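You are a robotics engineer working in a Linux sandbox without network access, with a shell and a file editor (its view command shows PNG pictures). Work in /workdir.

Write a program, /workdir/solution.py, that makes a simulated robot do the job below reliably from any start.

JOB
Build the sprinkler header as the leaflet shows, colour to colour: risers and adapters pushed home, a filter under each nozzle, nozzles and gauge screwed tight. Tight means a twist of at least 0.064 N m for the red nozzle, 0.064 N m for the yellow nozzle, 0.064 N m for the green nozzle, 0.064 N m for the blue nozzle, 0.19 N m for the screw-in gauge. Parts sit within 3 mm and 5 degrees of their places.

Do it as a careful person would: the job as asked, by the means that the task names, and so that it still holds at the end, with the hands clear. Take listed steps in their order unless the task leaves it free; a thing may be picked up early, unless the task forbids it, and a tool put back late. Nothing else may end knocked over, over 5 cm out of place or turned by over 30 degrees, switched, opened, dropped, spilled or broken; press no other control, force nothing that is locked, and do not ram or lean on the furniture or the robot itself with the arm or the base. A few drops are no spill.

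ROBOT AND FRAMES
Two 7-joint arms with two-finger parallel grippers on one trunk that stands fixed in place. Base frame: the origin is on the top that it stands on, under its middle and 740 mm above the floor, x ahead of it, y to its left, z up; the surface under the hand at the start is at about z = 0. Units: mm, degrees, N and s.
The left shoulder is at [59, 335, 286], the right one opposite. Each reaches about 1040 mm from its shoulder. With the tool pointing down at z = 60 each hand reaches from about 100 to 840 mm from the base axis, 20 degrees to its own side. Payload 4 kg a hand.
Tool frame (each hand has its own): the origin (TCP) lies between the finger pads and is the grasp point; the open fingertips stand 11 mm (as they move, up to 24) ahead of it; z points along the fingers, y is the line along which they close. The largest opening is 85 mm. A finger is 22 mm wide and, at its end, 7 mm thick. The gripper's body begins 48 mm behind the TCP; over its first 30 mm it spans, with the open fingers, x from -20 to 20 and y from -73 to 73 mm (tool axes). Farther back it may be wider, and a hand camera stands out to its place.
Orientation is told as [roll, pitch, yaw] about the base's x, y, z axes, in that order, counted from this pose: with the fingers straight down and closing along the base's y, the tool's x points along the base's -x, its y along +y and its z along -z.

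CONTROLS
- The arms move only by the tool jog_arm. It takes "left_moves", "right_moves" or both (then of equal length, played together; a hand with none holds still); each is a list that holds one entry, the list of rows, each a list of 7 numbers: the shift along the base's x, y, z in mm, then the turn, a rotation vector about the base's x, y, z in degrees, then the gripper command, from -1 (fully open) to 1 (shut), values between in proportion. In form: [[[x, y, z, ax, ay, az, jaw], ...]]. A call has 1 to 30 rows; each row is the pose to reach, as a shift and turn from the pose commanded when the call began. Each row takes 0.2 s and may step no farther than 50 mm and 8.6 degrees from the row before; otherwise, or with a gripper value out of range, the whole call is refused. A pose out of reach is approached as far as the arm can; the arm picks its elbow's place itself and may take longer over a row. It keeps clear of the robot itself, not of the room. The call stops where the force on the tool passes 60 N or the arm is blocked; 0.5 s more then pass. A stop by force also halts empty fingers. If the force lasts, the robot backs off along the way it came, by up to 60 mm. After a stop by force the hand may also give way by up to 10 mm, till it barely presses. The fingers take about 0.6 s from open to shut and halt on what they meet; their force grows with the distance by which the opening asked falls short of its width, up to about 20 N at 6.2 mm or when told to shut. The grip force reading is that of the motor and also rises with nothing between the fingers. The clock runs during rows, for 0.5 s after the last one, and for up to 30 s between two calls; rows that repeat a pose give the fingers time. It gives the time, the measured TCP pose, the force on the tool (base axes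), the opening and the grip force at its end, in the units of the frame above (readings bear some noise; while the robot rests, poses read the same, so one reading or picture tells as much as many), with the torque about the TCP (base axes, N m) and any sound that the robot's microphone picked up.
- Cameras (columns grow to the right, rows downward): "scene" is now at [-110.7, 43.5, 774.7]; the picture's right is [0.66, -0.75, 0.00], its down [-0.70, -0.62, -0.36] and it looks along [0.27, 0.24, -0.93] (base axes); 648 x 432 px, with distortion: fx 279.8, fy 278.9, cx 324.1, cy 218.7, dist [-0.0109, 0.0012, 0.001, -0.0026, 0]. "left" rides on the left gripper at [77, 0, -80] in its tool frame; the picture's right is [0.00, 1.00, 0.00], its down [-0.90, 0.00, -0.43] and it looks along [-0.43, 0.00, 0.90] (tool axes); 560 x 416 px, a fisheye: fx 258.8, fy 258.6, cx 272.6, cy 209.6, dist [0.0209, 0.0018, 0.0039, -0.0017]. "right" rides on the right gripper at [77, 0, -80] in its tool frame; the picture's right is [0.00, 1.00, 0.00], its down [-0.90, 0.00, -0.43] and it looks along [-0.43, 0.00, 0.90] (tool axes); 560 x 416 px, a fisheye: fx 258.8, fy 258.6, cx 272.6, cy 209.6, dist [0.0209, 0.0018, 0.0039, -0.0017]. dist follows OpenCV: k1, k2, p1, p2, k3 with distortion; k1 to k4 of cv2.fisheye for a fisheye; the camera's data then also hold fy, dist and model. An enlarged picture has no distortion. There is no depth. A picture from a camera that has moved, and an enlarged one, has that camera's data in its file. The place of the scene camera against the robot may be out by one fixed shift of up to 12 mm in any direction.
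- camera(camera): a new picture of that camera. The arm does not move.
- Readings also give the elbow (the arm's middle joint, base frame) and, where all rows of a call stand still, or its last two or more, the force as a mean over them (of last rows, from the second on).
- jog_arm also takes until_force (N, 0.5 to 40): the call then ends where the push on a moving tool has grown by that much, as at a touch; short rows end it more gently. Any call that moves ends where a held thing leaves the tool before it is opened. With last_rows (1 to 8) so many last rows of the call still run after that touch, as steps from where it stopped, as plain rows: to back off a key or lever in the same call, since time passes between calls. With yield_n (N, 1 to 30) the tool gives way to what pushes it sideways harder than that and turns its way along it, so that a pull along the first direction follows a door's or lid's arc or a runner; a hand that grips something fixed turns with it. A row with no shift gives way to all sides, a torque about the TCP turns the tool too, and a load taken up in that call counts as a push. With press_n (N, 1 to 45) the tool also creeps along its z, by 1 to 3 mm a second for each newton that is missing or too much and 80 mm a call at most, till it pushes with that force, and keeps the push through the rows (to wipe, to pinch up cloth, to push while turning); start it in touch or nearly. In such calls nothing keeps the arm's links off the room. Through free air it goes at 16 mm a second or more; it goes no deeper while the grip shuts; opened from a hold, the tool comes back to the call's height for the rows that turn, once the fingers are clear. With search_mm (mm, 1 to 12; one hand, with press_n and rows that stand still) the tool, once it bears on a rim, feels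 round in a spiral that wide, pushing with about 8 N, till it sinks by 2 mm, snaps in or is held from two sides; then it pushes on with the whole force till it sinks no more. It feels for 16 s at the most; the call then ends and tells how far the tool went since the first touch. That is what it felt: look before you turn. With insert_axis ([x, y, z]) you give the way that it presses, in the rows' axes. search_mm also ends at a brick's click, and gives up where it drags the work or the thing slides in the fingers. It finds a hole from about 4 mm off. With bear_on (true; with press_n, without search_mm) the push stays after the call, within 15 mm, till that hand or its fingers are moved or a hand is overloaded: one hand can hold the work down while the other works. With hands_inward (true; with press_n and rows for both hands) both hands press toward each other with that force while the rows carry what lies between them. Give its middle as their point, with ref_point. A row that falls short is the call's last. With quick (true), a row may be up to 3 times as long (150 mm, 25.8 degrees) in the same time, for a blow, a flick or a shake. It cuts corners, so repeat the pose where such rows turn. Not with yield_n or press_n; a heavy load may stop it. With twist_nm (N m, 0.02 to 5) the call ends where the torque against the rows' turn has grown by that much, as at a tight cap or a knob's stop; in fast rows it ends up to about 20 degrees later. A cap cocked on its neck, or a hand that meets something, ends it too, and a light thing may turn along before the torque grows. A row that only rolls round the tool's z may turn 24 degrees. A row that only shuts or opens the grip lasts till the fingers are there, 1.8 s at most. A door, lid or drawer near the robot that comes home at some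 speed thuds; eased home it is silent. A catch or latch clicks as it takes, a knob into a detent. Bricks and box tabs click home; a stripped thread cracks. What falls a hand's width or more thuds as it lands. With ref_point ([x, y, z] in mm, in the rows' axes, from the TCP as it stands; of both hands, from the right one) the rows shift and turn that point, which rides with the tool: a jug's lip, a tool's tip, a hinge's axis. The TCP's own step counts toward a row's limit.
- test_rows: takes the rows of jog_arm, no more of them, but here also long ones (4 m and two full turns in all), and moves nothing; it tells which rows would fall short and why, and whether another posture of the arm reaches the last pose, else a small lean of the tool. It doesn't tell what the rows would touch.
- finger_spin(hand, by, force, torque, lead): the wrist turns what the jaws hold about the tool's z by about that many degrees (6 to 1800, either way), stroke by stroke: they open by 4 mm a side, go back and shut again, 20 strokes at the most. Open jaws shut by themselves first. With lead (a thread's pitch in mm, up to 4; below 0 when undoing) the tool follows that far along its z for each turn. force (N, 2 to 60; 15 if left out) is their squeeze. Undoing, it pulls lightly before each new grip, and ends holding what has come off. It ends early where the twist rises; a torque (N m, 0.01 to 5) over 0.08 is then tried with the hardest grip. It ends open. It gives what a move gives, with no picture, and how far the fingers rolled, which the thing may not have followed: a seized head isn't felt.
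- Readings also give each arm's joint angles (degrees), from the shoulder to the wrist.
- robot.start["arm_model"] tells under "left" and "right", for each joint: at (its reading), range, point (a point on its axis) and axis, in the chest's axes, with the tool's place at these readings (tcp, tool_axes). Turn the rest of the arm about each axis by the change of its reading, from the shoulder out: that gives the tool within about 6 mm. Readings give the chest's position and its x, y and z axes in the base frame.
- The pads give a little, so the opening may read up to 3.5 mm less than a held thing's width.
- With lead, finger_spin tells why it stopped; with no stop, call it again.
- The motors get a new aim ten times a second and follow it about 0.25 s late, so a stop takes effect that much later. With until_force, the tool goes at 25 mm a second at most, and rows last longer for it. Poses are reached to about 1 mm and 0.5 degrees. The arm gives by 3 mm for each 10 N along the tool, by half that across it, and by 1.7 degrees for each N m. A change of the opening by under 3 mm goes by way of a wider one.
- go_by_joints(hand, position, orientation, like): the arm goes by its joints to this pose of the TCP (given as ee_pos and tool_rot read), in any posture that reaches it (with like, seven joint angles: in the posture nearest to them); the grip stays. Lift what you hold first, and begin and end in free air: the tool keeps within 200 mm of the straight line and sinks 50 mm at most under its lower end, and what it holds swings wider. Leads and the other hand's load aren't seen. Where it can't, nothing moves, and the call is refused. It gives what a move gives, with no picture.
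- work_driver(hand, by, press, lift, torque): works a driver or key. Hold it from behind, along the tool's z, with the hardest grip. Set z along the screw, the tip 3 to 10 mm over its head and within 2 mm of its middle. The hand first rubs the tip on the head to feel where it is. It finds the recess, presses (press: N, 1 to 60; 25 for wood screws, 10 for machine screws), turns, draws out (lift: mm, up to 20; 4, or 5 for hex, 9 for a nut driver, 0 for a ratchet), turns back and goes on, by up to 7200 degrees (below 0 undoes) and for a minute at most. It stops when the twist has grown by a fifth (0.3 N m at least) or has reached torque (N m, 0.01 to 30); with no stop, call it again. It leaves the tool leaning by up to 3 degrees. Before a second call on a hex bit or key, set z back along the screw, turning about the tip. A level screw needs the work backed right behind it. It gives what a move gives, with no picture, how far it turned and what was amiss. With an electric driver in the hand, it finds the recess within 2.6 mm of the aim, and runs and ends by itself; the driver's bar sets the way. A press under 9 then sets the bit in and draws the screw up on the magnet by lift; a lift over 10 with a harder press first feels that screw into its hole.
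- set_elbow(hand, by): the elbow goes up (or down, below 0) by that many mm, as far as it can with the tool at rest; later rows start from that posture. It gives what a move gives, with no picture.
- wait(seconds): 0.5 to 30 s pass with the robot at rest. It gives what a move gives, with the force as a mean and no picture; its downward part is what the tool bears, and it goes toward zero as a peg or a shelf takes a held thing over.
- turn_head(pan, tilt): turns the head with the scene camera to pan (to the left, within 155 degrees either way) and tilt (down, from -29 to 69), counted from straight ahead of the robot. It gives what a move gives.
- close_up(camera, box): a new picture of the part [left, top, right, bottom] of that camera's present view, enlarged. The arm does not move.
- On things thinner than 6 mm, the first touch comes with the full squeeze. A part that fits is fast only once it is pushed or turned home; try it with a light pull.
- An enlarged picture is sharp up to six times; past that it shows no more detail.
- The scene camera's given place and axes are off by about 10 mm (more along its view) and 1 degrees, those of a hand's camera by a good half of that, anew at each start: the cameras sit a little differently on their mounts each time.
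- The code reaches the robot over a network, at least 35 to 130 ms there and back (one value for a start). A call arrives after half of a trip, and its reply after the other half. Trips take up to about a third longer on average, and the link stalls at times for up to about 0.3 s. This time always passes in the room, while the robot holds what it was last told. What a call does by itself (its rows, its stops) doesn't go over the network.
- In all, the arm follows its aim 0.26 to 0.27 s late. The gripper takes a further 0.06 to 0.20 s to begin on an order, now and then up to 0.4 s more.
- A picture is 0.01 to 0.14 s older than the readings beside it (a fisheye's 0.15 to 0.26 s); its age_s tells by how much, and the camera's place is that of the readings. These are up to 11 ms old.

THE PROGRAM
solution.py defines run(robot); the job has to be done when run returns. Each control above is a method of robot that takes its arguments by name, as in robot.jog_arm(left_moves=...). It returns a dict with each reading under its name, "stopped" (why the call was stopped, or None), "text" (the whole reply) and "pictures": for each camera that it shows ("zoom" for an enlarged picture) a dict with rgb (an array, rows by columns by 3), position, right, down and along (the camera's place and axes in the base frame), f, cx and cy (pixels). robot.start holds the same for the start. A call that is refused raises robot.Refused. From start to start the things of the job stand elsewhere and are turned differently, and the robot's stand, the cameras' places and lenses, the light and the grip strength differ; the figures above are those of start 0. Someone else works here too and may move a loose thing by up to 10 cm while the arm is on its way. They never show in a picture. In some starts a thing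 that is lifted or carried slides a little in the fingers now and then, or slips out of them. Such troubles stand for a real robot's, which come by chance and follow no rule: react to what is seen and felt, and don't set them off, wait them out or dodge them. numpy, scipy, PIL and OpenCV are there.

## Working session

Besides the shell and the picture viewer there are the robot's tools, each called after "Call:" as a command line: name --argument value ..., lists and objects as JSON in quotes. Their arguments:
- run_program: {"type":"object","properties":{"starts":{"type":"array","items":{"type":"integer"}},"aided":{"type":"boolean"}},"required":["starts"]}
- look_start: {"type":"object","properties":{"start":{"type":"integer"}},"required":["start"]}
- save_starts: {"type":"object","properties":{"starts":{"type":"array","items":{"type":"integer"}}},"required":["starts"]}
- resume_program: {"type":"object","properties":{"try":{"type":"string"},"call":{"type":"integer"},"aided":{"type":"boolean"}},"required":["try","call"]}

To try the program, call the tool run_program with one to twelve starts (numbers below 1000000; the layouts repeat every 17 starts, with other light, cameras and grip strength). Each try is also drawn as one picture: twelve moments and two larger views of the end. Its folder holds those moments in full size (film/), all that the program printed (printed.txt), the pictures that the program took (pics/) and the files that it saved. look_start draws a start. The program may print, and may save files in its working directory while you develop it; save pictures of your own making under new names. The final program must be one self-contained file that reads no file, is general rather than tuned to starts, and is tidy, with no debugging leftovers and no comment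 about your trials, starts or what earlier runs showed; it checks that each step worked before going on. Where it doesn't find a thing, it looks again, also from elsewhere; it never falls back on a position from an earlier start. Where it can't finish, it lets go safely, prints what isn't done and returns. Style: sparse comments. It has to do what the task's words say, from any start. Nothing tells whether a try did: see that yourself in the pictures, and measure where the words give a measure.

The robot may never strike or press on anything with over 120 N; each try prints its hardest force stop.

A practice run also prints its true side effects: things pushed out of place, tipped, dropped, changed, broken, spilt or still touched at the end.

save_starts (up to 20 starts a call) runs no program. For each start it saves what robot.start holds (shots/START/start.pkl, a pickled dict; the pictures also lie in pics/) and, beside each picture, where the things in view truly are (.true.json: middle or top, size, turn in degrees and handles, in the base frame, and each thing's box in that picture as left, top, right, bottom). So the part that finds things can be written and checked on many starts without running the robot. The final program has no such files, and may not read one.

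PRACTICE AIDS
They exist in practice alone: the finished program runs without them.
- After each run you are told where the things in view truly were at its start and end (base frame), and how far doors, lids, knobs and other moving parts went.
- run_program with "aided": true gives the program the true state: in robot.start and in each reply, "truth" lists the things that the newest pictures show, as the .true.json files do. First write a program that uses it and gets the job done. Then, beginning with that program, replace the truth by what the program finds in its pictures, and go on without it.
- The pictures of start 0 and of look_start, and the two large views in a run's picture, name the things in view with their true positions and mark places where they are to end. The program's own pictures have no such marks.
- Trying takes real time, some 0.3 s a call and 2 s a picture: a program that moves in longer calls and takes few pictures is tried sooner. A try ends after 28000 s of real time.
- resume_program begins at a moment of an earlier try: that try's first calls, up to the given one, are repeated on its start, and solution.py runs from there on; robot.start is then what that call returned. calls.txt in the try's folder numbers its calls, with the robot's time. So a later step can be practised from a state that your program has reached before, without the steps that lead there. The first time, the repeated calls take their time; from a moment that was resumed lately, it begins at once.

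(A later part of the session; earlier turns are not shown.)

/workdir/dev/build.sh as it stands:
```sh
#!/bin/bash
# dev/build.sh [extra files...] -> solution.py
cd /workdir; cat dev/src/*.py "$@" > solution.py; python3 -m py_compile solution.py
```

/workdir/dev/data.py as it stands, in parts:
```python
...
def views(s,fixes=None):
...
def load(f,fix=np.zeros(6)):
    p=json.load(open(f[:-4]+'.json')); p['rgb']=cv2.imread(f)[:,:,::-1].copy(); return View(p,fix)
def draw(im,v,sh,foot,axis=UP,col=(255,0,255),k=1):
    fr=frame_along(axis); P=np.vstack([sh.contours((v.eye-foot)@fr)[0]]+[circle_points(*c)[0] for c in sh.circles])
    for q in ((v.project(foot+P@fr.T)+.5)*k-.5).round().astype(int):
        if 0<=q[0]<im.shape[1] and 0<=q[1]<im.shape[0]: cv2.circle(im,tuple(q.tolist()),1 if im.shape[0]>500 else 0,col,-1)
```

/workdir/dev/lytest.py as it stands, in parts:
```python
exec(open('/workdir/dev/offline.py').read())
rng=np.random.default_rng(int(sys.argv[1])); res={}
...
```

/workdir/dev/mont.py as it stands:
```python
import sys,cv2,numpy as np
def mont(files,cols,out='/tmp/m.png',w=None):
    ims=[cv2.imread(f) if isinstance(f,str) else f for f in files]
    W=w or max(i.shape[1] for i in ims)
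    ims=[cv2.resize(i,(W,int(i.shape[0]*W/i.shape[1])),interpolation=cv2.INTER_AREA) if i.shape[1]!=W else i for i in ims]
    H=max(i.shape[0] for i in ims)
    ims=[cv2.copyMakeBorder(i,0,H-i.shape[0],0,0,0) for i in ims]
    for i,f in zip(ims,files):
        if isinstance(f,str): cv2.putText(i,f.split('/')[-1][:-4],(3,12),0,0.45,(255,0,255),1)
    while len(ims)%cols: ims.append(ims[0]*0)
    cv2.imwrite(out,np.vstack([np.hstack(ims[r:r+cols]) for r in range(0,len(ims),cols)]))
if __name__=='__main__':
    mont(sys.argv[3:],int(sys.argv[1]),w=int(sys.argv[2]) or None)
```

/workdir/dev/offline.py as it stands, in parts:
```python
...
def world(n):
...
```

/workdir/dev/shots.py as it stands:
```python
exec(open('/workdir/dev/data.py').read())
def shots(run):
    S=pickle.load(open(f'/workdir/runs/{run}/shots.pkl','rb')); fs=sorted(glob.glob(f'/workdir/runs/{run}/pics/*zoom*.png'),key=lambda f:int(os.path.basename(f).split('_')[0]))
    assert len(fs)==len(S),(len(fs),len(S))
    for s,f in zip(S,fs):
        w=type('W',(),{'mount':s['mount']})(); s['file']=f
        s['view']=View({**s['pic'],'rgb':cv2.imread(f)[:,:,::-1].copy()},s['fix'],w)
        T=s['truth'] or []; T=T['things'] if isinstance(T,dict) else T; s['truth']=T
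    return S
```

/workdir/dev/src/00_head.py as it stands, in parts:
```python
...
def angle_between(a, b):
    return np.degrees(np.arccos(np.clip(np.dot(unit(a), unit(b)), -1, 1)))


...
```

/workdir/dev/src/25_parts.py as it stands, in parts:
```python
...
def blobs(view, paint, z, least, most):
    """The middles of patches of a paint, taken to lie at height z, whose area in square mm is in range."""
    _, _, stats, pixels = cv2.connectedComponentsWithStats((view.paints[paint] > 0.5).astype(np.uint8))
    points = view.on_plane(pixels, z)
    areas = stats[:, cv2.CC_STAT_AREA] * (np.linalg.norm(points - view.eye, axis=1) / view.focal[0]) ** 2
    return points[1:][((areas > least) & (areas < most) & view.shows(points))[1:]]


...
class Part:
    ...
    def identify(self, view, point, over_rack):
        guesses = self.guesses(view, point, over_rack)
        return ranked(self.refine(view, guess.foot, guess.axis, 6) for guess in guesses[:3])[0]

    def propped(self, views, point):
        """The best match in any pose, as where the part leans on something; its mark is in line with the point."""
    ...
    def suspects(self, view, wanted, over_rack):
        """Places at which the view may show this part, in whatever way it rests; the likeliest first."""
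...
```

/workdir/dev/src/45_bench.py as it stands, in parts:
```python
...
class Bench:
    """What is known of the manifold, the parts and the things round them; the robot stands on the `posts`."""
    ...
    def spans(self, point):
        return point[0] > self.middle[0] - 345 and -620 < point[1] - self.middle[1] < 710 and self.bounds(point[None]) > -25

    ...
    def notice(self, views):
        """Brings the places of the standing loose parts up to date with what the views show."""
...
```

```bash
cd /workdir; cat dev/data.py; cat dev/ev.sh; grep -n "DROP\|search\|suspects\|identify\|close_up" runs/023_start0/log.txt | sed -n 30,75p | cut -c1-220; ls runs/023_start0/pics | grep -v json | sed -n 60,110p | tr '\n' ' '
```

```text
import pickle,sys,glob; sys.path.insert(0,'/workdir'); sys.path.insert(0,'/workdir/dev')
import os
_ns={}; exec(''.join(open(f).read() for f in sorted(glob.glob('/workdir/dev/src/*.py'))),globals())
np.set_printoptions(precision=2,suppress=True,linewidth=200)
from mont import mont
M=pickle.load(open('/workdir/dev/manifolds.pkl','rb')); LAY=pickle.load(open('/workdir/dev/layouts.pkl','rb'))
SETS={14:'016',16:'016',0:'017',2:'017',3:'017',4:'017',7:'017',10:'017',15:'017'}
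def views(s,fixes=None):
    k,log=pickle.load(open(f'/workdir/runs/{SETS[s]}_start{s}/data.pkl','rb')); out={}
    for tag,side,p,A,pic in log:
        if p is None: out[side,tag]=View(pic); continue
        if tag[-1]=='z':
            w=out[side,tag[:-1]]; v=View(pic,w.fix,w)
        else: v=View({**pic,'position':p+A@[77,0,-80]},fixes[s,side][0] if fixes else np.zeros(6))
        out[side,tag]=v
    return out
import json
def load(f,fix=np.zeros(6)):
    p=json.load(open(f[:-4]+'.json')); p['rgb']=cv2.imread(f)[:,:,::-1].copy(); return View(p,fix)
def draw(im,v,sh,foot,axis=UP,col=(255,0,255),k=1):
    fr=frame_along(axis); P=np.vstack([sh.contours((v.eye-foot)@fr)[0]]+[circle_points(*c)[0] for c in sh.circles])
    for q in ((v.project(foot+P@fr.T)+.5)*k-.5).round().astype(int):
        if 0<=q[0]<im.shape[1] and 0<=q[1]<im.shape[0]: cv2.circle(im,tuple(q.tolist()),1 if im.shape[0]>500 else 0,col,-1)
#!/bin/bash
# dev/ev.sh log [from to]: events only
grep -n "" $1 | sed -n "${2:-1},${3:-\$}p" | grep -E "^[0-9]+:(####|> (pick|search|nudge|step|set_down|tighten|tamp|straighten|abandon)|! step|< (suspects|shove)|   match identify|   put|.*REFUSED|.*turn_head|.*left the|.*thud)" | sed -E 's/ +/ /g; s/\[ /[/g; s/ rss[0-9]+//; s/ ?ax\[-?0.0, -?0.0, 1.0\]//; s/ f\[[^]]*\]//' | cut -c1-${W:-170}
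63:  59 close_up right 
66:  62 close_up right 
67:  63 close_up right 
68:  64 close_up right 
69:  65 close_up right 
72:  68 close_up right 
73:  69 close_up right 
74:  70 close_up right 
75:  71 close_up right 
78:  74 close_up right 
79:  75 close_up right 
80:  76 close_up right 
83:  79 close_up right 
84:  80 close_up right 
85:  81 close_up right 
86:  82 close_up right 
120:  91 close_up left [[[262.0, 383.0, 24.0], -115.0, 0]]
132:  102 close_up left [[[263.0, 383.0, 24.0], -115.0, 0]]
141:  107 close_up left [[[231.0, 430.0, 90.0], -85.0, 0]]
168:  120 close_up right [[[261.0, 277.0, 13.0], -97.0, 0]]
177:  128 close_up right [[[261.0, 278.0, 13.0], -97.0, 0]]
185:  132 close_up right [[[210.0, 330.0, 79.0], -42.0, 0]]
214:  145 close_up left 
225:  155 close_up left 
231:#### DROP gauge [291.8 259.  123.3]
240:> search gauge cpu87 rss432
244:< suspects <6>
245:  165 close_up left 
246:   match identify M([276.4 285.7   5.6] ax[-0.79, 0.33, 0.52] e0.33 p0.71 r0.13 s0.47)
247:  166 close_up left 
248:   match identify M([109.5 516.    5.6] ax[0.43, -0.74, 0.52] e0.28 p0.37 r0.11 s0.21)
249:  167 close_up left 
250:   match identify M([209.7 240.6  21.6] ax[-0.92, -0.39, 0.0] e0.19 p0.55 r0.00 s0.21)
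253:< suspects <7>
254:  170 close_up left 
255:   match identify M([195.3 244.6   5.6] ax[-0.61, -0.61, 0.52] e0.15 p0.67 r0.05 s0.20)
256:  171 close_up left 
257:   match identify M([195.2 244.4   5.6] ax[-0.61, -0.61, 0.52] e0.17 p0.66 r0.04 s0.22)
258:  172 close_up left 
259:   match identify M([276.4 282.6   5.6] ax[-0.74, 0.43, 0.52] e0.31 p0.57 r0.00 s0.35)
262:< suspects <7>
263:  175 close_up left 
264:   match identify M([206.6 330.9  21.6] ax[-0.9, -0.44, 0.0] e0.45 p0.57 r0.00 s0.52)
265:  176 close_up left 
266:   match identify M([206.6 330.9  21.6] ax[-0.9, -0.44, 0.0] e0.45 p0.57 r0.00 s0.52)
267:  177 close_up left 
085_zoom.png 086_zoom.png 087_zoom.png 090_right.png 091_zoom.png 092_zoom.png 093_zoom.png 094_zoom.png 099_scene.png 104_left.png 105_left.png 106_zoom.png 119_zoom.png 125_zoom.png 140_right.png 141_zoom.png 150_zoom.png 154_zoom.png 169_left.png 170_zoom.png 181_zoom.png 191_left.png 192_zoom.png 194_zoom.png 196_zoom.png 200_left.png 201_zoom.png 203_zoom.png 204_zoom.png 207_left.png 208_zoom.png 210_zoom.png 211_zoom.png 214_left.png 215_zoom.png 217_zoom.png 218_zoom.png 221_left.png 222_zoom.png 224_zoom.png 225_zoom.png 228_left.png 229_zoom.png 231_zoom.png 232_zoom.png 235_left.png 236_zoom.png 242_right.png 243_zoom.png 251_zoom.png 256_zoom.png 
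```

```bash
cd /workdir; cat > /tmp/t1.py <<'E'
exec(open('/workdir/dev/shots.py').read())
import time
S=shots('023_start0'); by={s['n']:s for s in S}
g=Part('gauge'); ims=[]
for n in (165,172,180,185,195,201):
    if n not in by: print('no',n); continue
    s=by[n]; t=time.time(); m=g.identify(s['view'],s['point'],lambda p:100)
    print(n,s['point'],m.foot,m.axis,round(m.score,2),round(m.edge,2),round(m.paint,2),round(m.ring,2),'t',round(time.time()-t,1))
    im=s['view'].rgb[:,:,::-1].copy(); draw(im,s['view'],g.shape,m.foot,m.axis); ims.append(im)
mont(ims,3)
t=time.time(); m=g.propped([by[165]['view'],by[180]['view']],by[165]['point']); print('propped',m.foot,m.axis,m.score,time.time()-t)
E
OMP_NUM_THREADS=1 timeout 300 python3 /tmp/t1.py
```

```text
165 [249.49 296.78  22.26] [269.34 286.17   5.34] [-0.73  0.35  0.59] 0.94 0.59 0.8 0.43 t 3.1
172 [252.02 295.73  22.26] [270.35 287.41   5.34] [-0.74  0.33  0.59] 0.64 0.45 0.71 0.0 t 2.9
180 [250.18 297.81  22.26] [269.54 288.25   5.34] [-0.73  0.35  0.59] 0.74 0.5 0.74 0.32 t 3.2
185 [248.35 296.21  22.26] [268.69 287.53   5.34] [-0.74  0.33  0.59] 1.17 0.63 0.9 0.67 t 3.0
195 [250.71 294.19  22.26] [269.35 284.88   5.34] [-0.72  0.37  0.59] 1.12 0.68 0.82 0.0 t 3.0
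201 [257.82 289.11  16.9 ] [269.54 287.55   5.34] [-0.74  0.33  0.59] 1.08 0.73 0.72 0.78 t 2.8
propped [268.12 288.34   2.26] [-0.74  0.33  0.59] 0.9666113352915207 7.402332305908203
```

View /tmp/m.png

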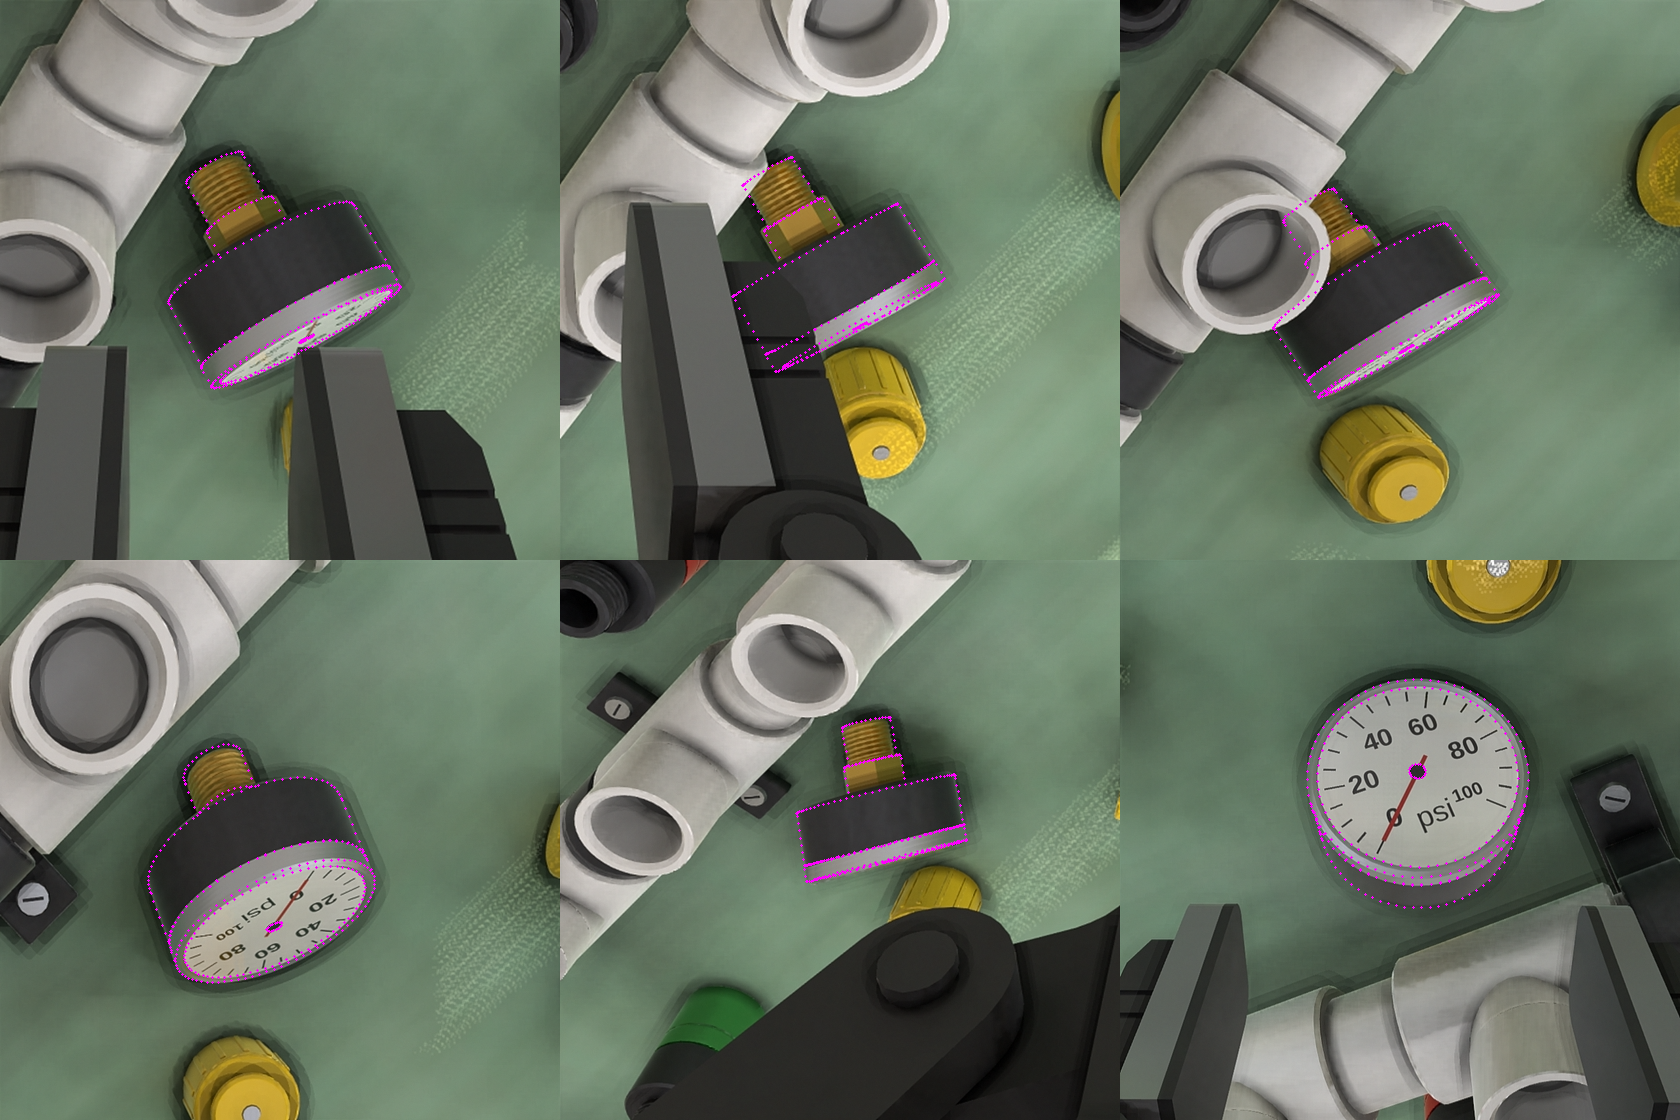

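```bash
cd /workdir; cat > /tmp/t2.py <<'E'
exec(open('/workdir/dev/shots.py').read())
import time
S=shots('023_start5'); by={s['n']:s for s in S}
ns=[n for n in by if 340<=n<=372]; print([(n,by[n]['point'].round().tolist()) for n in ns])
g=Part('riser','green'); ims=[]
a=by[ns[0]]
for n in ns[1:7]:
    s=by[n]; ang=angle_between(s['view'].eye-a['point'],a['view'].eye-a['point'])
    t=time.time(); m=g.propped([a['view'],s['view']],a['point'])
    print(n,round(ang),m.foot,m.axis,round(m.score,2),round(m.edge,2),round(m.paint,2),'t',round(time.time()-t,1))
    im=s['view'].rgb[:,:,::-1].copy(); draw(im,s['view'],g.shape,m.foot,m.axis); ims.append(im)
print([x for x in a['truth'] if 'riser' in x['name'] and 'green' in x['name']])
mont(ims,3)
E
OMP_NUM_THREADS=1 timeout 300 python3 /tmp/t2.py | cut -c1-400
cat > /tmp/t3.py <<'E'
exec(open('/workdir/dev/offline.py').read())
F=pickle.load(open('/workdir/dev/fixes.pkl','rb'))
for n in (0,3,7,14,16):
    j=world(n); truth={str(p):p.foot for p in j.bench.loose}
    b=Bench(j.bench.middle,90.,j.rig.posts); V=views(n,F); vs=[v for (side,tag),v in V.items() if tag[-1]!='z' and side in('left','right')]
    t=time.time(); b.notice(vs)
    print(n,len(vs),'lost',[str(p) for p in b.loose if p.lost],'gauge',b.loose[0].foot,truth['gauge'],'racks',len(b.racks),round(time.time()-t))
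    for p in (Part('gauge'),Part('filter'),Part('nozzle','red')):
        t=time.time(); r=p.suspects(vs[0],lambda x:b.spans(x),b.over_rack); print('   ',p,len(r),round(time.time()-t,1))
E
OMP_NUM_THREADS=1 timeout 400 python3 /tmp/t3.py
```

```text
[(342, [300.0, 260.0, 148.0]), (345, [300.0, 260.0, 148.0]), (348, [300.0, 260.0, 148.0]), (351, [300.0, 260.0, 148.0]), (372, [245.0, 235.0, 14.0])]
345 40 [303.11 269.67  95.32] [-0.16 -0.71 -0.69] 0.13 0.21 0.32 t 7.3
348 37 [307.14 269.81 113.84] [-0.09 -0.92 -0.37] 0.22 0.23 0.47 t 6.6
351 11 [301.18 204.24  83.11] [-0.22  0.27 -0.94] 0.14 0.22 0.32 t 7.1
372 75 [322.72 231.43 105.66] [-0.64  0.03 -0.77] 0.19 0.16 0.59 t 5.8
[{'name': 'green-collared riser', 'centre': [299.0, 219.0, 75.0], 'size': [27.0, 27.0, 101.0], 'yaw': -179.0, 'tilt': 90, 'foot_top_z': [56.0, 94.0]}]
0 8 lost [] gauge [213.67 -91.45  22.  ] [213.35 -92.16  22.  ] racks 16 16
    gauge 1 20.3
    filter 7 6.7
    red nozzle 3 1.8
3 8 lost [] gauge [204.81 -38.12  22.  ] [204.91 -38.16  22.  ] racks 16 14
    gauge 3 14.6
    filter 10 4.2
    red nozzle 2 1.5
7 8 lost [] gauge [ 266.73 -352.68   22.  ] [ 265.66 -352.02   22.  ] racks 16 15
    gauge 4 13.7
    filter 7 2.7
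    red nozzle 2 0.8
14 8 lost [] gauge [ 367.85 -578.94   22.  ] [ 370.84 -578.8    22.  ] racks 16 11
    gauge 4 11.8
    filter 5 3.9
    red nozzle 1 0.2
16 8 lost [] gauge [238.34  50.79  22.  ] [239.    49.51  22.  ] racks 16 14
    gauge 4 12.3
    filter 6 3.7
    red nozzle 2 1.4
```

View /tmp/m.png

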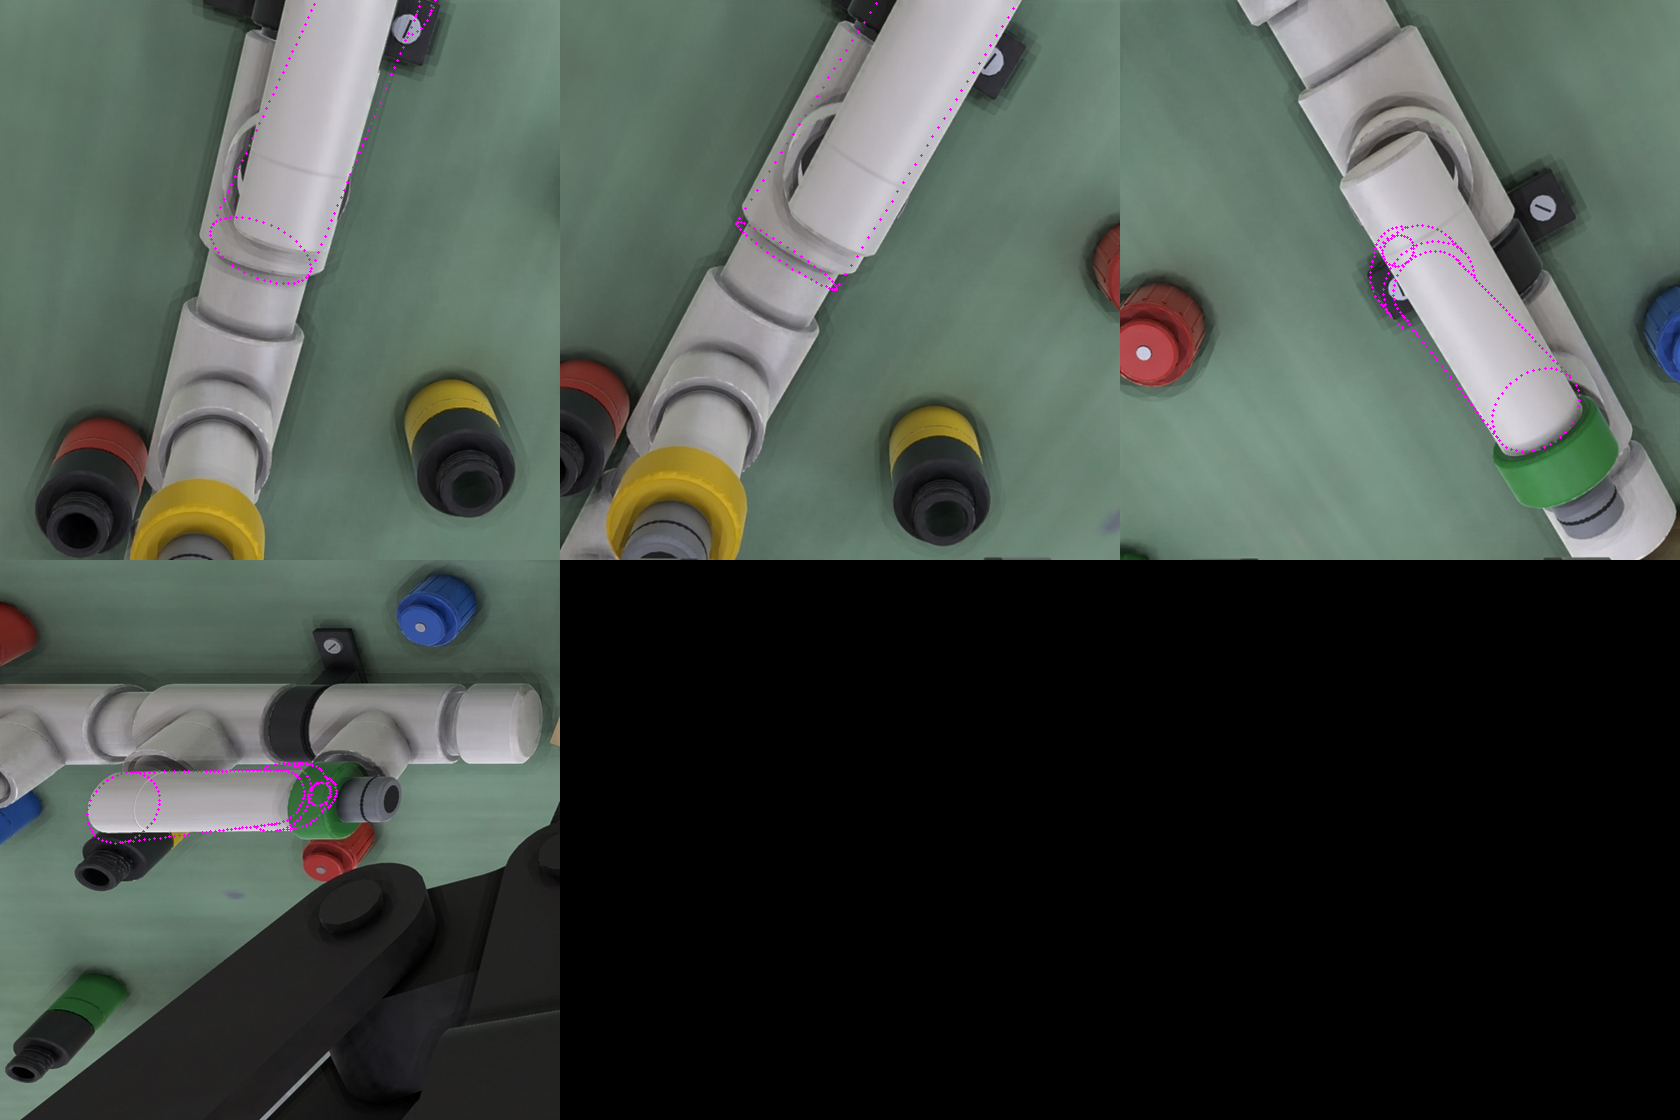

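```bash
cd /workdir; cat > /tmp/t2.py <<'E'
exec(open('/workdir/dev/shots.py').read())
import time
S=shots('023_start5'); by={s['n']:s for s in S}
g=Part('riser','green'); ims=[]
a,b=by[372],by[351]
seed=blobs(a['view'],'green',13.5,50,4000); print(seed)
for p in seed:
    m=g.identify(a['view'],p,lambda p:100); print('id',m.foot,m.axis,round(m.score,2))
    t=time.time(); m=g.propped([a['view'],b['view']],p)
    print(m.foot,m.axis,round(m.score,2),round(m.edge,2),round(m.paint,2),'t',round(time.time()-t,1))
E
OMP_NUM_THREADS=1 timeout 300 python3 /tmp/t2.py | cut -c1-400; dev/build.sh dev/tail.py
```

```text
[[240.87 247.88  13.5 ]
 [ 97.76 415.82  13.5 ]]
id [232.5  312.84  10.63] [ 0.1  -0.99  0.04] 0.51
[297.73 268.76  69.02] [ 0.01 -1.    0.07] 1.01 0.52 0.98 t 7.9
id [ 31.64 456.27  10.63] [ 0.87 -0.5   0.04] 0.23
[-21.91 495.37 -46.79] [ 0.9  -0.35  0.26] 0.05 0.04 0.21 t 5.0
```

Call:
run_program --starts '[18,19,20,21,22,23,24,25]'

```text
start 18: the program ran to its end; ended at 1938 s after 825 calls; force stops 0; side effects: none; picture: runs/025_start18/film.png
truly, at the start (base frame, mm): filter screen middle [230.0, -262.0, 27.0], turned -62.0 degrees; filter screen middle [251.0, -303.0, 27.0], turned -62.0 degrees; filter screen middle [270.0, -240.0, 27.0], turned -62.0 degrees; filter screen middle [292.0, -281.0, 27.0], turned -62.0 degrees; red-collared riser middle [295.0, 337.0, 43.0], turned -100.0 degrees; red spray adapter middle [58.0, 154.0, 24.0], turned -69.0 degrees; red nozzle middle [126.0, -57.0, 13.0], turned -52.0 degrees; yellow-collared riser middle [364.0, 386.0, 52.0], turned -100.0 degrees; yellow spray adapter middle [210.0, 2.0, 24.0], turned -71.0 degrees; yellow nozzle middle [195.0, 169.0, 13.0], turned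 -96.0 degrees; green-collared riser middle [305.0, 396.0, 61.0], turned -100.0 degrees; green spray adapter middle [150.0, 216.0, 24.0], turned -112.0 degrees; green nozzle middle [188.0, -88.0, 13.0], turned -93.0 degrees; blue-collared riser middle [354.0, 327.0, 70.0], turned -100.0 degrees; blue spray adapter middle [91.0, 100.0, 24.0], turned -99.0 degrees; blue nozzle middle [100.0, 25.0, 13.0], turned -66.0 degrees
truly, at the end (base frame, mm): red-collared riser middle [250.0, 150.0, 80.0], turned -91.0 degrees; red spray adapter middle [250.0, 150.0, 122.0], turned -158.0 degrees; red nozzle middle [250.0, 150.0, 149.0], turned -38.0 degrees; yellow-collared riser middle [250.0, 80.0, 89.0], turned -149.0 degrees; yellow spray adapter middle [250.0, 80.0, 140.0], turned -58.0 degrees; yellow nozzle middle [250.0, 80.0, 167.0], turned 46.0 degrees; green-collared riser middle [250.0, 10.0, 98.0], turned -101.0 degrees; green spray adapter middle [250.0, 10.0, 158.0], turned 98.0 degrees; green nozzle middle [250.0, 10.0, 185.0], turned 147.0 degrees; blue-collared riser middle [250.0, -60.0, 107.0], turned -101.0 degrees; blue spray adapter middle [251.0, -61.0, 176.0], turned -117.0 degrees; blue nozzle middle [251.0, -61.0, 203.0], turned 162.0 degrees; screw-in gauge middle [250.0, 220.0, 75.0], turned 102.0 degrees; valve bonnet middle [310.0, -580.0, 80.0], turned -90.0 degrees; locking ring middle [310.0, -580.0, 57.0], turned -90.0 degrees; valve leaflet middle [538.0, -580.0, 133.0], turned -90.0 degrees
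The header is built.

start 19: the program ran to its end; ended at 1829 s after 800 calls; force stops 0; side effects: none; picture: runs/025_start19/film.png
truly, at the start (base frame, mm): filter screen middle [189.0, -240.0, 27.0], turned -57.0 degrees; filter screen middle [214.0, -278.0, 27.0], turned -57.0 degrees; filter screen middle [227.0, -215.0, 27.0], turned -57.0 degrees; filter screen middle [252.0, -253.0, 27.0], turned -57.0 degrees; red-collared riser middle [211.0, 356.0, 43.0], turned -66.0 degrees; red spray adapter middle [93.0, 205.0, 24.0], turned -94.0 degrees; red nozzle middle [189.0, -60.0, 13.0], turned -90.0 degrees; yellow-collared riser middle [241.0, 435.0, 52.0], turned -66.0 degrees; yellow spray adapter middle [147.0, 116.0, 24.0], turned -120.0 degrees; yellow nozzle middle [291.0, 137.0, 13.0], turned -114.0 degrees; green-collared riser middle [186.0, 411.0, 61.0], turned -66.0 degrees; green spray adapter middle [294.0, 235.0, 24.0], turned -93.0 degrees; green nozzle middle [93.0, -72.0, 13.0], turned -65.0 degrees; blue-collared riser middle [266.0, 380.0, 70.0], turned -66.0 degrees; blue spray adapter middle [205.0, 102.0, 24.0], turned -81.0 degrees; blue nozzle middle [134.0, 41.0, 13.0], turned -104.0 degrees
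truly, at the end (base frame, mm): red-collared riser middle [250.0, 150.0, 80.0], turned -93.0 degrees; red spray adapter middle [250.0, 150.0, 122.0], turned 144.0 degrees; red nozzle middle [250.0, 150.0, 149.0], turned 78.0 degrees; yellow-collared riser middle [250.0, 80.0, 89.0], turned -82.0 degrees; yellow spray adapter middle [250.0, 79.0, 140.0], turned -140.0 degrees; yellow nozzle middle [250.0, 79.0, 167.0], turned 76.0 degrees; green-collared riser middle [250.0, 10.0, 98.0], turned -52.0 degrees; green spray adapter middle [249.0, 10.0, 158.0], turned -97.0 degrees; green nozzle middle [249.0, 10.0, 185.0], turned 90.0 degrees; blue-collared riser middle [250.0, -60.0, 107.0], turned -141.0 degrees; blue spray adapter middle [250.0, -60.0, 176.0], turned -162.0 degrees; blue nozzle middle [250.0, -61.0, 203.0], turned 98.0 degrees; screw-in gauge middle [250.0, 220.0, 75.0], turned 98.0 degrees; valve bonnet middle [310.0, -580.0, 80.0], turned -90.0 degrees; locking ring middle [310.0, -580.0, 57.0], turned -90.0 degrees; valve leaflet middle [539.0, -580.0, 133.0], turned -90.0 degrees
Setback: the green nozzle has been moved.
Setback: the green nozzle has been moved.
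The header is built.

start 20: the program ran to its end; ended at 1923 s after 824 calls; force stops 0; side effects: none; picture: runs/025_start20/film.png
truly, at the start (base frame, mm): filter screen middle [104.0, -22.0, 27.0], turned -86.0 degrees; filter screen middle [107.0, -68.0, 27.0], turned -86.0 degrees; filter screen middle [150.0, -19.0, 27.0], turned -86.0 degrees; filter screen middle [153.0, -65.0, 27.0], turned -86.0 degrees; red-collared riser middle [137.0, 564.0, 43.0], turned -76.0 degrees; red spray adapter middle [286.0, 467.0, 24.0], turned -101.0 degrees; red nozzle middle [57.0, 222.0, 13.0], turned -90.0 degrees; yellow-collared riser middle [180.0, 637.0, 52.0], turned -76.0 degrees; yellow spray adapter middle [213.0, 325.0, 24.0], turned -117.0 degrees; yellow nozzle middle [208.0, 186.0, 13.0], turned -120.0 degrees; green-collared riser middle [122.0, 622.0, 61.0], turned -76.0 degrees; green spray adapter middle [158.0, 456.0, 24.0], turned -87.0 degrees; green nozzle middle [279.0, 17.0, 13.0], turned -126.0 degrees; blue-collared riser middle [195.0, 579.0, 70.0], turned -76.0 degrees; blue spray adapter middle [120.0, 396.0, 24.0], turned -71.0 degrees; blue nozzle middle [125.0, 175.0, 13.0], turned -94.0 degrees
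truly, at the end (base frame, mm): red-collared riser middle [250.0, 350.0, 80.0], turned -63.0 degrees; red spray adapter middle [250.0, 350.0, 122.0], turned -179.0 degrees; red nozzle middle [250.0, 350.0, 149.0], turned 146.0 degrees; yellow-collared riser middle [250.0, 280.0, 89.0], turned -140.0 degrees; yellow spray adapter middle [250.0, 280.0, 140.0], turned -37.0 degrees; yellow nozzle middle [250.0, 280.0, 167.0], turned -34.0 degrees; green-collared riser middle [250.0, 210.0, 98.0], turned 119.0 degrees; green spray adapter middle [250.0, 210.0, 158.0], turned 174.0 degrees; green nozzle middle [250.0, 210.0, 185.0], turned 105.0 degrees; blue-collared riser middle [250.0, 140.0, 107.0], turned -151.0 degrees; blue spray adapter middle [250.0, 140.0, 176.0], turned -80.0 degrees; blue nozzle middle [250.0, 140.0, 203.0], turned 151.0 degrees; screw-in gauge middle [250.0, 420.0, 75.0], turned -81.0 degrees; valve bonnet middle [310.0, -380.0, 80.0], turned -90.0 degrees; locking ring middle [310.0, -380.0, 57.0], turned -90.0 degrees; valve leaflet middle [539.0, -380.0, 133.0], turned -90.0 degrees
The header is built.

start 21: the program ran to its end; ended at 1996 s after 874 calls; force stops 0; side effects: none; picture: runs/025_start21/film.png
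truly, at the start (base frame, mm): filter screen middle [147.0, -5.0, 27.0], turned -59.0 degrees; filter screen middle [171.0, -45.0, 27.0], turned -59.0 degrees; filter screen middle [187.0, 18.0, 27.0], turned -59.0 degrees; filter screen middle [210.0, -21.0, 27.0], turned -59.0 degrees; red-collared riser middle [253.0, 603.0, 43.0], turned -92.0 degrees; red spray adapter middle [266.0, 347.0, 24.0], turned -103.0 degrees; red nozzle middle [255.0, 216.0, 13.0], turned -104.0 degrees; yellow-collared riser middle [314.0, 661.0, 52.0], turned -92.0 degrees; yellow spray adapter middle [333.0, 274.0, 24.0], turned -96.0 degrees; yellow nozzle middle [163.0, 308.0, 13.0], turned -62.0 degrees; green-collared riser middle [255.0, 663.0, 61.0], turned -92.0 degrees; green spray adapter middle [120.0, 416.0, 24.0], turned -115.0 degrees; green nozzle middle [340.0, 142.0, 13.0], turned -72.0 degrees; blue-collared riser middle [313.0, 601.0, 70.0], turned -92.0 degrees; blue spray adapter middle [226.0, 407.0, 24.0], turned -128.0 degrees; blue nozzle middle [182.0, 229.0, 13.0], turned -84.0 degrees
truly, at the end (base frame, mm): red-collared riser middle [300.0, 400.0, 80.0], turned -97.0 degrees; red spray adapter middle [300.0, 400.0, 122.0], turned -165.0 degrees; red nozzle middle [300.0, 400.0, 149.0], turned -60.0 degrees; yellow-collared riser middle [300.0, 330.0, 89.0], turned -92.0 degrees; yellow spray adapter middle [300.0, 329.0, 140.0], turned -124.0 degrees; yellow nozzle middle [300.0, 329.0, 167.0], turned -119.0 degrees; green-collared riser middle [301.0, 260.0, 98.0], turned -97.0 degrees; green spray adapter middle [301.0, 260.0, 158.0], turned -160.0 degrees; green nozzle middle [301.0, 260.0, 185.0], turned 134.0 degrees; blue-collared riser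 middle [300.0, 190.0, 107.0], turned 117.0 degrees; blue spray adapter middle [300.0, 190.0, 176.0], turned 161.0 degrees; blue nozzle middle [300.0, 190.0, 203.0], turned 150.0 degrees; screw-in gauge middle [300.0, 470.0, 75.0], turned -113.0 degrees; valve bonnet middle [360.0, -330.0, 80.0], turned -90.0 degrees; locking ring middle [360.0, -330.0, 57.0], turned -90.0 degrees; riser block middle [283.0, 632.0, 13.0], turned -92.0 degrees
Setback: the red nozzle is not as it was.
Setback: something is in the way beside the red nozzle.
The header is built.

start 22: the program ran to its end; ended at 1866 s after 860 calls; force stops 0; side effects: none; picture: runs/025_start22/film.png
truly, at the start (base frame, mm): filter screen middle [305.0, 96.0, 27.0], turned -115.0 degrees; filter screen middle [286.0, 54.0, 27.0], turned -115.0 degrees; filter screen middle [347.0, 77.0, 27.0], turned -115.0 degrees; filter screen middle [328.0, 35.0, 27.0], turned -115.0 degrees; red-collared riser middle [161.0, 649.0, 43.0], turned -102.0 degrees; red spray adapter middle [331.0, 370.0, 24.0], turned -123.0 degrees; red nozzle middle [261.0, 189.0, 13.0], turned -66.0 degrees; yellow-collared riser middle [232.0, 695.0, 52.0], turned -102.0 degrees; yellow spray adapter middle [270.0, 318.0, 24.0], turned -89.0 degrees; yellow nozzle middle [183.0, 374.0, 13.0], turned -112.0 degrees; green-collared riser middle [173.0, 707.0, 61.0], turned -102.0 degrees; green spray adapter middle [89.0, 426.0, 24.0], turned -65.0 degrees; green nozzle middle [147.0, 182.0, 13.0], turned -103.0 degrees; blue-collared riser middle [219.0, 636.0, 70.0], turned -102.0 degrees; blue spray adapter middle [232.0, 412.0, 24.0], turned -65.0 degrees; blue nozzle middle [344.0, 172.0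, 13.0], turned -72.0 degrees
truly, at the end (base frame, mm): red-collared riser middle [300.0, 400.0, 80.0], turned -108.0 degrees; red spray adapter middle [300.0, 400.0, 122.0], turned 175.0 degrees; red nozzle middle [300.0, 400.0, 149.0], turned 177.0 degrees; yellow-collared riser middle [300.0, 330.0, 89.0], turned -109.0 degrees; yellow spray adapter middle [300.0, 330.0, 140.0], turned 178.0 degrees; yellow nozzle middle [300.0, 330.0, 167.0], turned 130.0 degrees; green-collared riser middle [300.0, 260.0, 98.0], turned -167.0 degrees; green spray adapter middle [300.0, 260.0, 158.0], turned -65.0 degrees; green nozzle middle [300.0, 260.0, 185.0], turned 120.0 degrees; blue-collared riser middle [300.0, 190.0, 107.0], turned -168.0 degrees; blue spray adapter middle [300.0, 190.0, 176.0], turned -96.0 degrees; blue nozzle middle [300.0, 190.0, 203.0], turned 100.0 degrees; screw-in gauge middle [300.0, 470.0, 75.0], turned 37.0 degrees; valve bonnet middle [360.0, -330.0, 80.0], turned -90.0 degrees; locking ring middle [360.0, -330.0, 57.0], turned -90.0 degrees; riser block middle [196.0, 672.0, 13.0], turned -102.0 degrees
The header is built.

start 23: the program ran to its end; ended at 1807 s after 806 calls; force stops 0; side effects: none; picture: runs/025_start23/film.png
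truly, at the start (base frame, mm): filter screen middle [184.0, -205.0, 27.0], turned -94.0 degrees; filter screen middle [180.0, -251.0, 27.0], turned -94.0 degrees; filter screen middle [230.0, -209.0, 27.0], turned -94.0 degrees; filter screen middle [226.0, -255.0, 27.0], turned -94.0 degrees; red-collared riser middle [274.0, 397.0, 43.0], turned -95.0 degrees; red spray adapter middle [111.0, 239.0, 24.0], turned -99.0 degrees; red nozzle middle [219.0, -92.0, 13.0], turned -126.0 degrees; yellow-collared riser middle [339.0, 451.0, 52.0], turned -95.0 degrees; yellow spray adapter middle [124.0, 98.0, 24.0], turned -92.0 degrees; yellow nozzle middle [214.0, 71.0, 13.0], turned -55.0 degrees; green-collared riser middle [280.0, 457.0, 61.0], turned -95.0 degrees; green spray adapter middle [80.0, 159.0, 24.0], turned -118.0 degrees; green nozzle middle [125.0, -148.0, 13.0], turned -101.0 degrees; blue-collared riser middle [334.0, 391.0, 70.0], turned -95.0 degrees; blue spray adapter middle [186.0, 173.0, 24.0], turned -70.0 degrees; blue nozzle middle [154.0, 45.0, 13.0], turned -60.0 degrees
truly, at the end (base frame, mm): red-collared riser middle [250.0, 150.0, 80.0], turned -151.0 degrees; red spray adapter middle [250.0, 150.0, 122.0], turned 144.0 degrees; red nozzle middle [251.0, 150.0, 149.0], turned 82.0 degrees; yellow-collared riser middle [250.0, 80.0, 89.0], turned -96.0 degrees; yellow spray adapter middle [250.0, 80.0, 140.0], turned -143.0 degrees; yellow nozzle middle [250.0, 79.0, 167.0], turned 97.0 degrees; green-collared riser middle [250.0, 10.0, 98.0], turned -171.0 degrees; green spray adapter middle [250.0, 10.0, 158.0], turned 96.0 degrees; green nozzle middle [250.0, 9.0, 185.0], turned 107.0 degrees; blue-collared riser middle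 [250.0, -60.0, 107.0], turned 114.0 degrees; blue spray adapter middle [250.0, -60.0, 176.0], turned -93.0 degrees; blue nozzle middle [250.0, -60.0, 203.0], turned 173.0 degrees; screw-in gauge middle [250.0, 220.0, 75.0], turned 42.0 degrees; valve bonnet middle [310.0, -580.0, 80.0], turned -90.0 degrees; locking ring middle [310.0, -580.0, 57.0], turned -90.0 degrees; valve leaflet middle [538.0, -580.0, 133.0], turned -90.0 degrees
Setback: the green adapter cannot be reached.
The header is built.

start 24: the program ran to its end; ended at 1954 s after 873 calls; force stops 0; side effects: none; picture: runs/025_start24/film.png
truly, at the start (base frame, mm): filter screen middle [164.0, -345.0, 27.0], turned -81.0 degrees; filter screen middle [171.0, -390.0, 27.0], turned -81.0 degrees; filter screen middle [209.0, -338.0, 27.0], turned -81.0 degrees; filter screen middle [216.0, -383.0, 27.0], turned -81.0 degrees; red-collared riser middle [164.0, 283.0, 43.0], turned -98.0 degrees; red spray adapter middle [72.0, 71.0, 24.0], turned -104.0 degrees; red nozzle middle [97.0, -152.0, 13.0], turned -80.0 degrees; yellow-collared riser middle [231.0, 335.0, 52.0], turned -98.0 degrees; yellow spray adapter middle [201.0, 124.0, 24.0], turned -105.0 degrees; yellow nozzle middle [211.0, 13.0, 13.0], turned -59.0 degrees; green-collared riser middle [172.0, 343.0, 61.0], turned -98.0 degrees; green spray adapter middle [124.0, 166.0, 24.0], turned -103.0 degrees; green nozzle middle [69.0, -99.0, 13.0], turned -117.0 degrees; blue-collared riser middle [224.0, 276.0, 70.0], turned -98.0 degrees; blue spray adapter middle [137.0, 114.0, 24.0], turned -100.0 degrees; blue nozzle middle [133.0, -70.0, 13.0], turned -117.0 degrees
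truly, at the end (base frame, mm): red-collared riser middle [250.0, 50.0, 80.0], turned -81.0 degrees; red spray adapter middle [250.0, 49.0, 122.0], turned 148.0 degrees; red nozzle middle [249.0, 49.0, 149.0], turned 80.0 degrees; yellow-collared riser middle [250.0, -20.0, 89.0], turned 168.0 degrees; yellow spray adapter middle [250.0, -20.0, 140.0], turned 119.0 degrees; yellow nozzle middle [249.0, -20.0, 167.0], turned 97.0 degrees; green-collared riser middle [250.0, -90.0, 98.0], turned -61.0 degrees; green spray adapter middle [250.0, -90.0, 158.0], turned 56.0 degrees; green nozzle middle [251.0, -90.0, 185.0], turned -58.0 degrees; blue-collared riser middle [250.0, -160.0, 107.0], turned 158.0 degrees; blue spray adapter middle [249.0, -160.0, 176.0], turned -143.0 degrees; blue nozzle middle [249.0, -161.0, 203.0], turned 111.0 degrees; screw-in gauge middle [250.0, 120.0, 75.0], turned 0.0 degrees; valve bonnet middle [310.0, -680.0, 80.0], turned -90.0 degrees; locking ring middle [310.0, -680.0, 57.0], turned -90.0 degrees; torn diaphragm middle [190.0, -530.0, 13.0], turned -90.0 degrees
The header is built.

start 25: the program ran to its end; ended at 1754 s after 739 calls; force stops 0; side effects: none; picture: runs/025_start25/film.png
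truly, at the start (base frame, mm): filter screen middle [247.0, -198.0, 27.0], turned -103.0 degrees; filter screen middle [237.0, -243.0, 27.0], turned -103.0 degrees; filter screen middle [292.0, -209.0, 27.0], turned -103.0 degrees; filter screen middle [282.0, -254.0, 27.0], turned -103.0 degrees; red-collared riser middle [158.0, 412.0, 43.0], turned -99.0 degrees; red spray adapter middle [111.0, 114.0, 24.0], turned -51.0 degrees; red nozzle middle [191.0, -52.0, 13.0], turned -72.0 degrees; yellow-collared riser middle [227.0, 462.0, 52.0], turned -99.0 degrees; yellow spray adapter middle [214.0, 124.0, 24.0], turned -83.0 degrees; yellow nozzle middle [165.0, 48.0, 13.0], turned -112.0 degrees; green-collared riser middle [168.0, 471.0, 61.0], turned -99.0 degrees; green spray adapter middle [215.0, 300.0, 24.0], turned -97.0 degrees; green nozzle middle [41.0, -94.0, 13.0], turned -71.0 degrees; blue-collared riser middle [217.0, 402.0, 70.0], turned -99.0 degrees; blue spray adapter middle [217.0, 214.0, 24.0], turned -102.0 degrees; blue nozzle middle [290.0, 21.0, 13.0], turned -52.0 degrees
truly, at the end (base frame, mm): red-collared riser middle [250.0, 150.0, 80.0], turned -135.0 degrees; red spray adapter middle [251.0, 149.0, 122.0], turned -123.0 degrees; red nozzle middle [251.0, 149.0, 149.0], turned -171.0 degrees; yellow-collared riser middle [250.0, 80.0, 89.0], turned -96.0 degrees; yellow spray adapter middle [250.0, 80.0, 140.0], turned 106.0 degrees; yellow nozzle middle [251.0, 80.0, 167.0], turned 91.0 degrees; green-collared riser middle [250.0, 10.0, 98.0], turned -102.0 degrees; green spray adapter middle [250.0, 9.0, 158.0], turned -171.0 degrees; green nozzle middle [250.0, 9.0, 185.0], turned 37.0 degrees; blue-collared riser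 middle [250.0, -60.0, 107.0], turned -104.0 degrees; blue spray adapter middle [250.0, -61.0, 176.0], turned 135.0 degrees; blue nozzle middle [250.0, -61.0, 203.0], turned 88.0 degrees; screw-in gauge middle [250.0, 220.0, 75.0], turned -122.0 degrees; valve bonnet middle [310.0, -580.0, 80.0], turned -90.0 degrees; locking ring middle [310.0, -580.0, 57.0], turned -90.0 degrees; valve leaflet middle [538.0, -580.0, 133.0], turned -90.0 degrees
The header is built.
```

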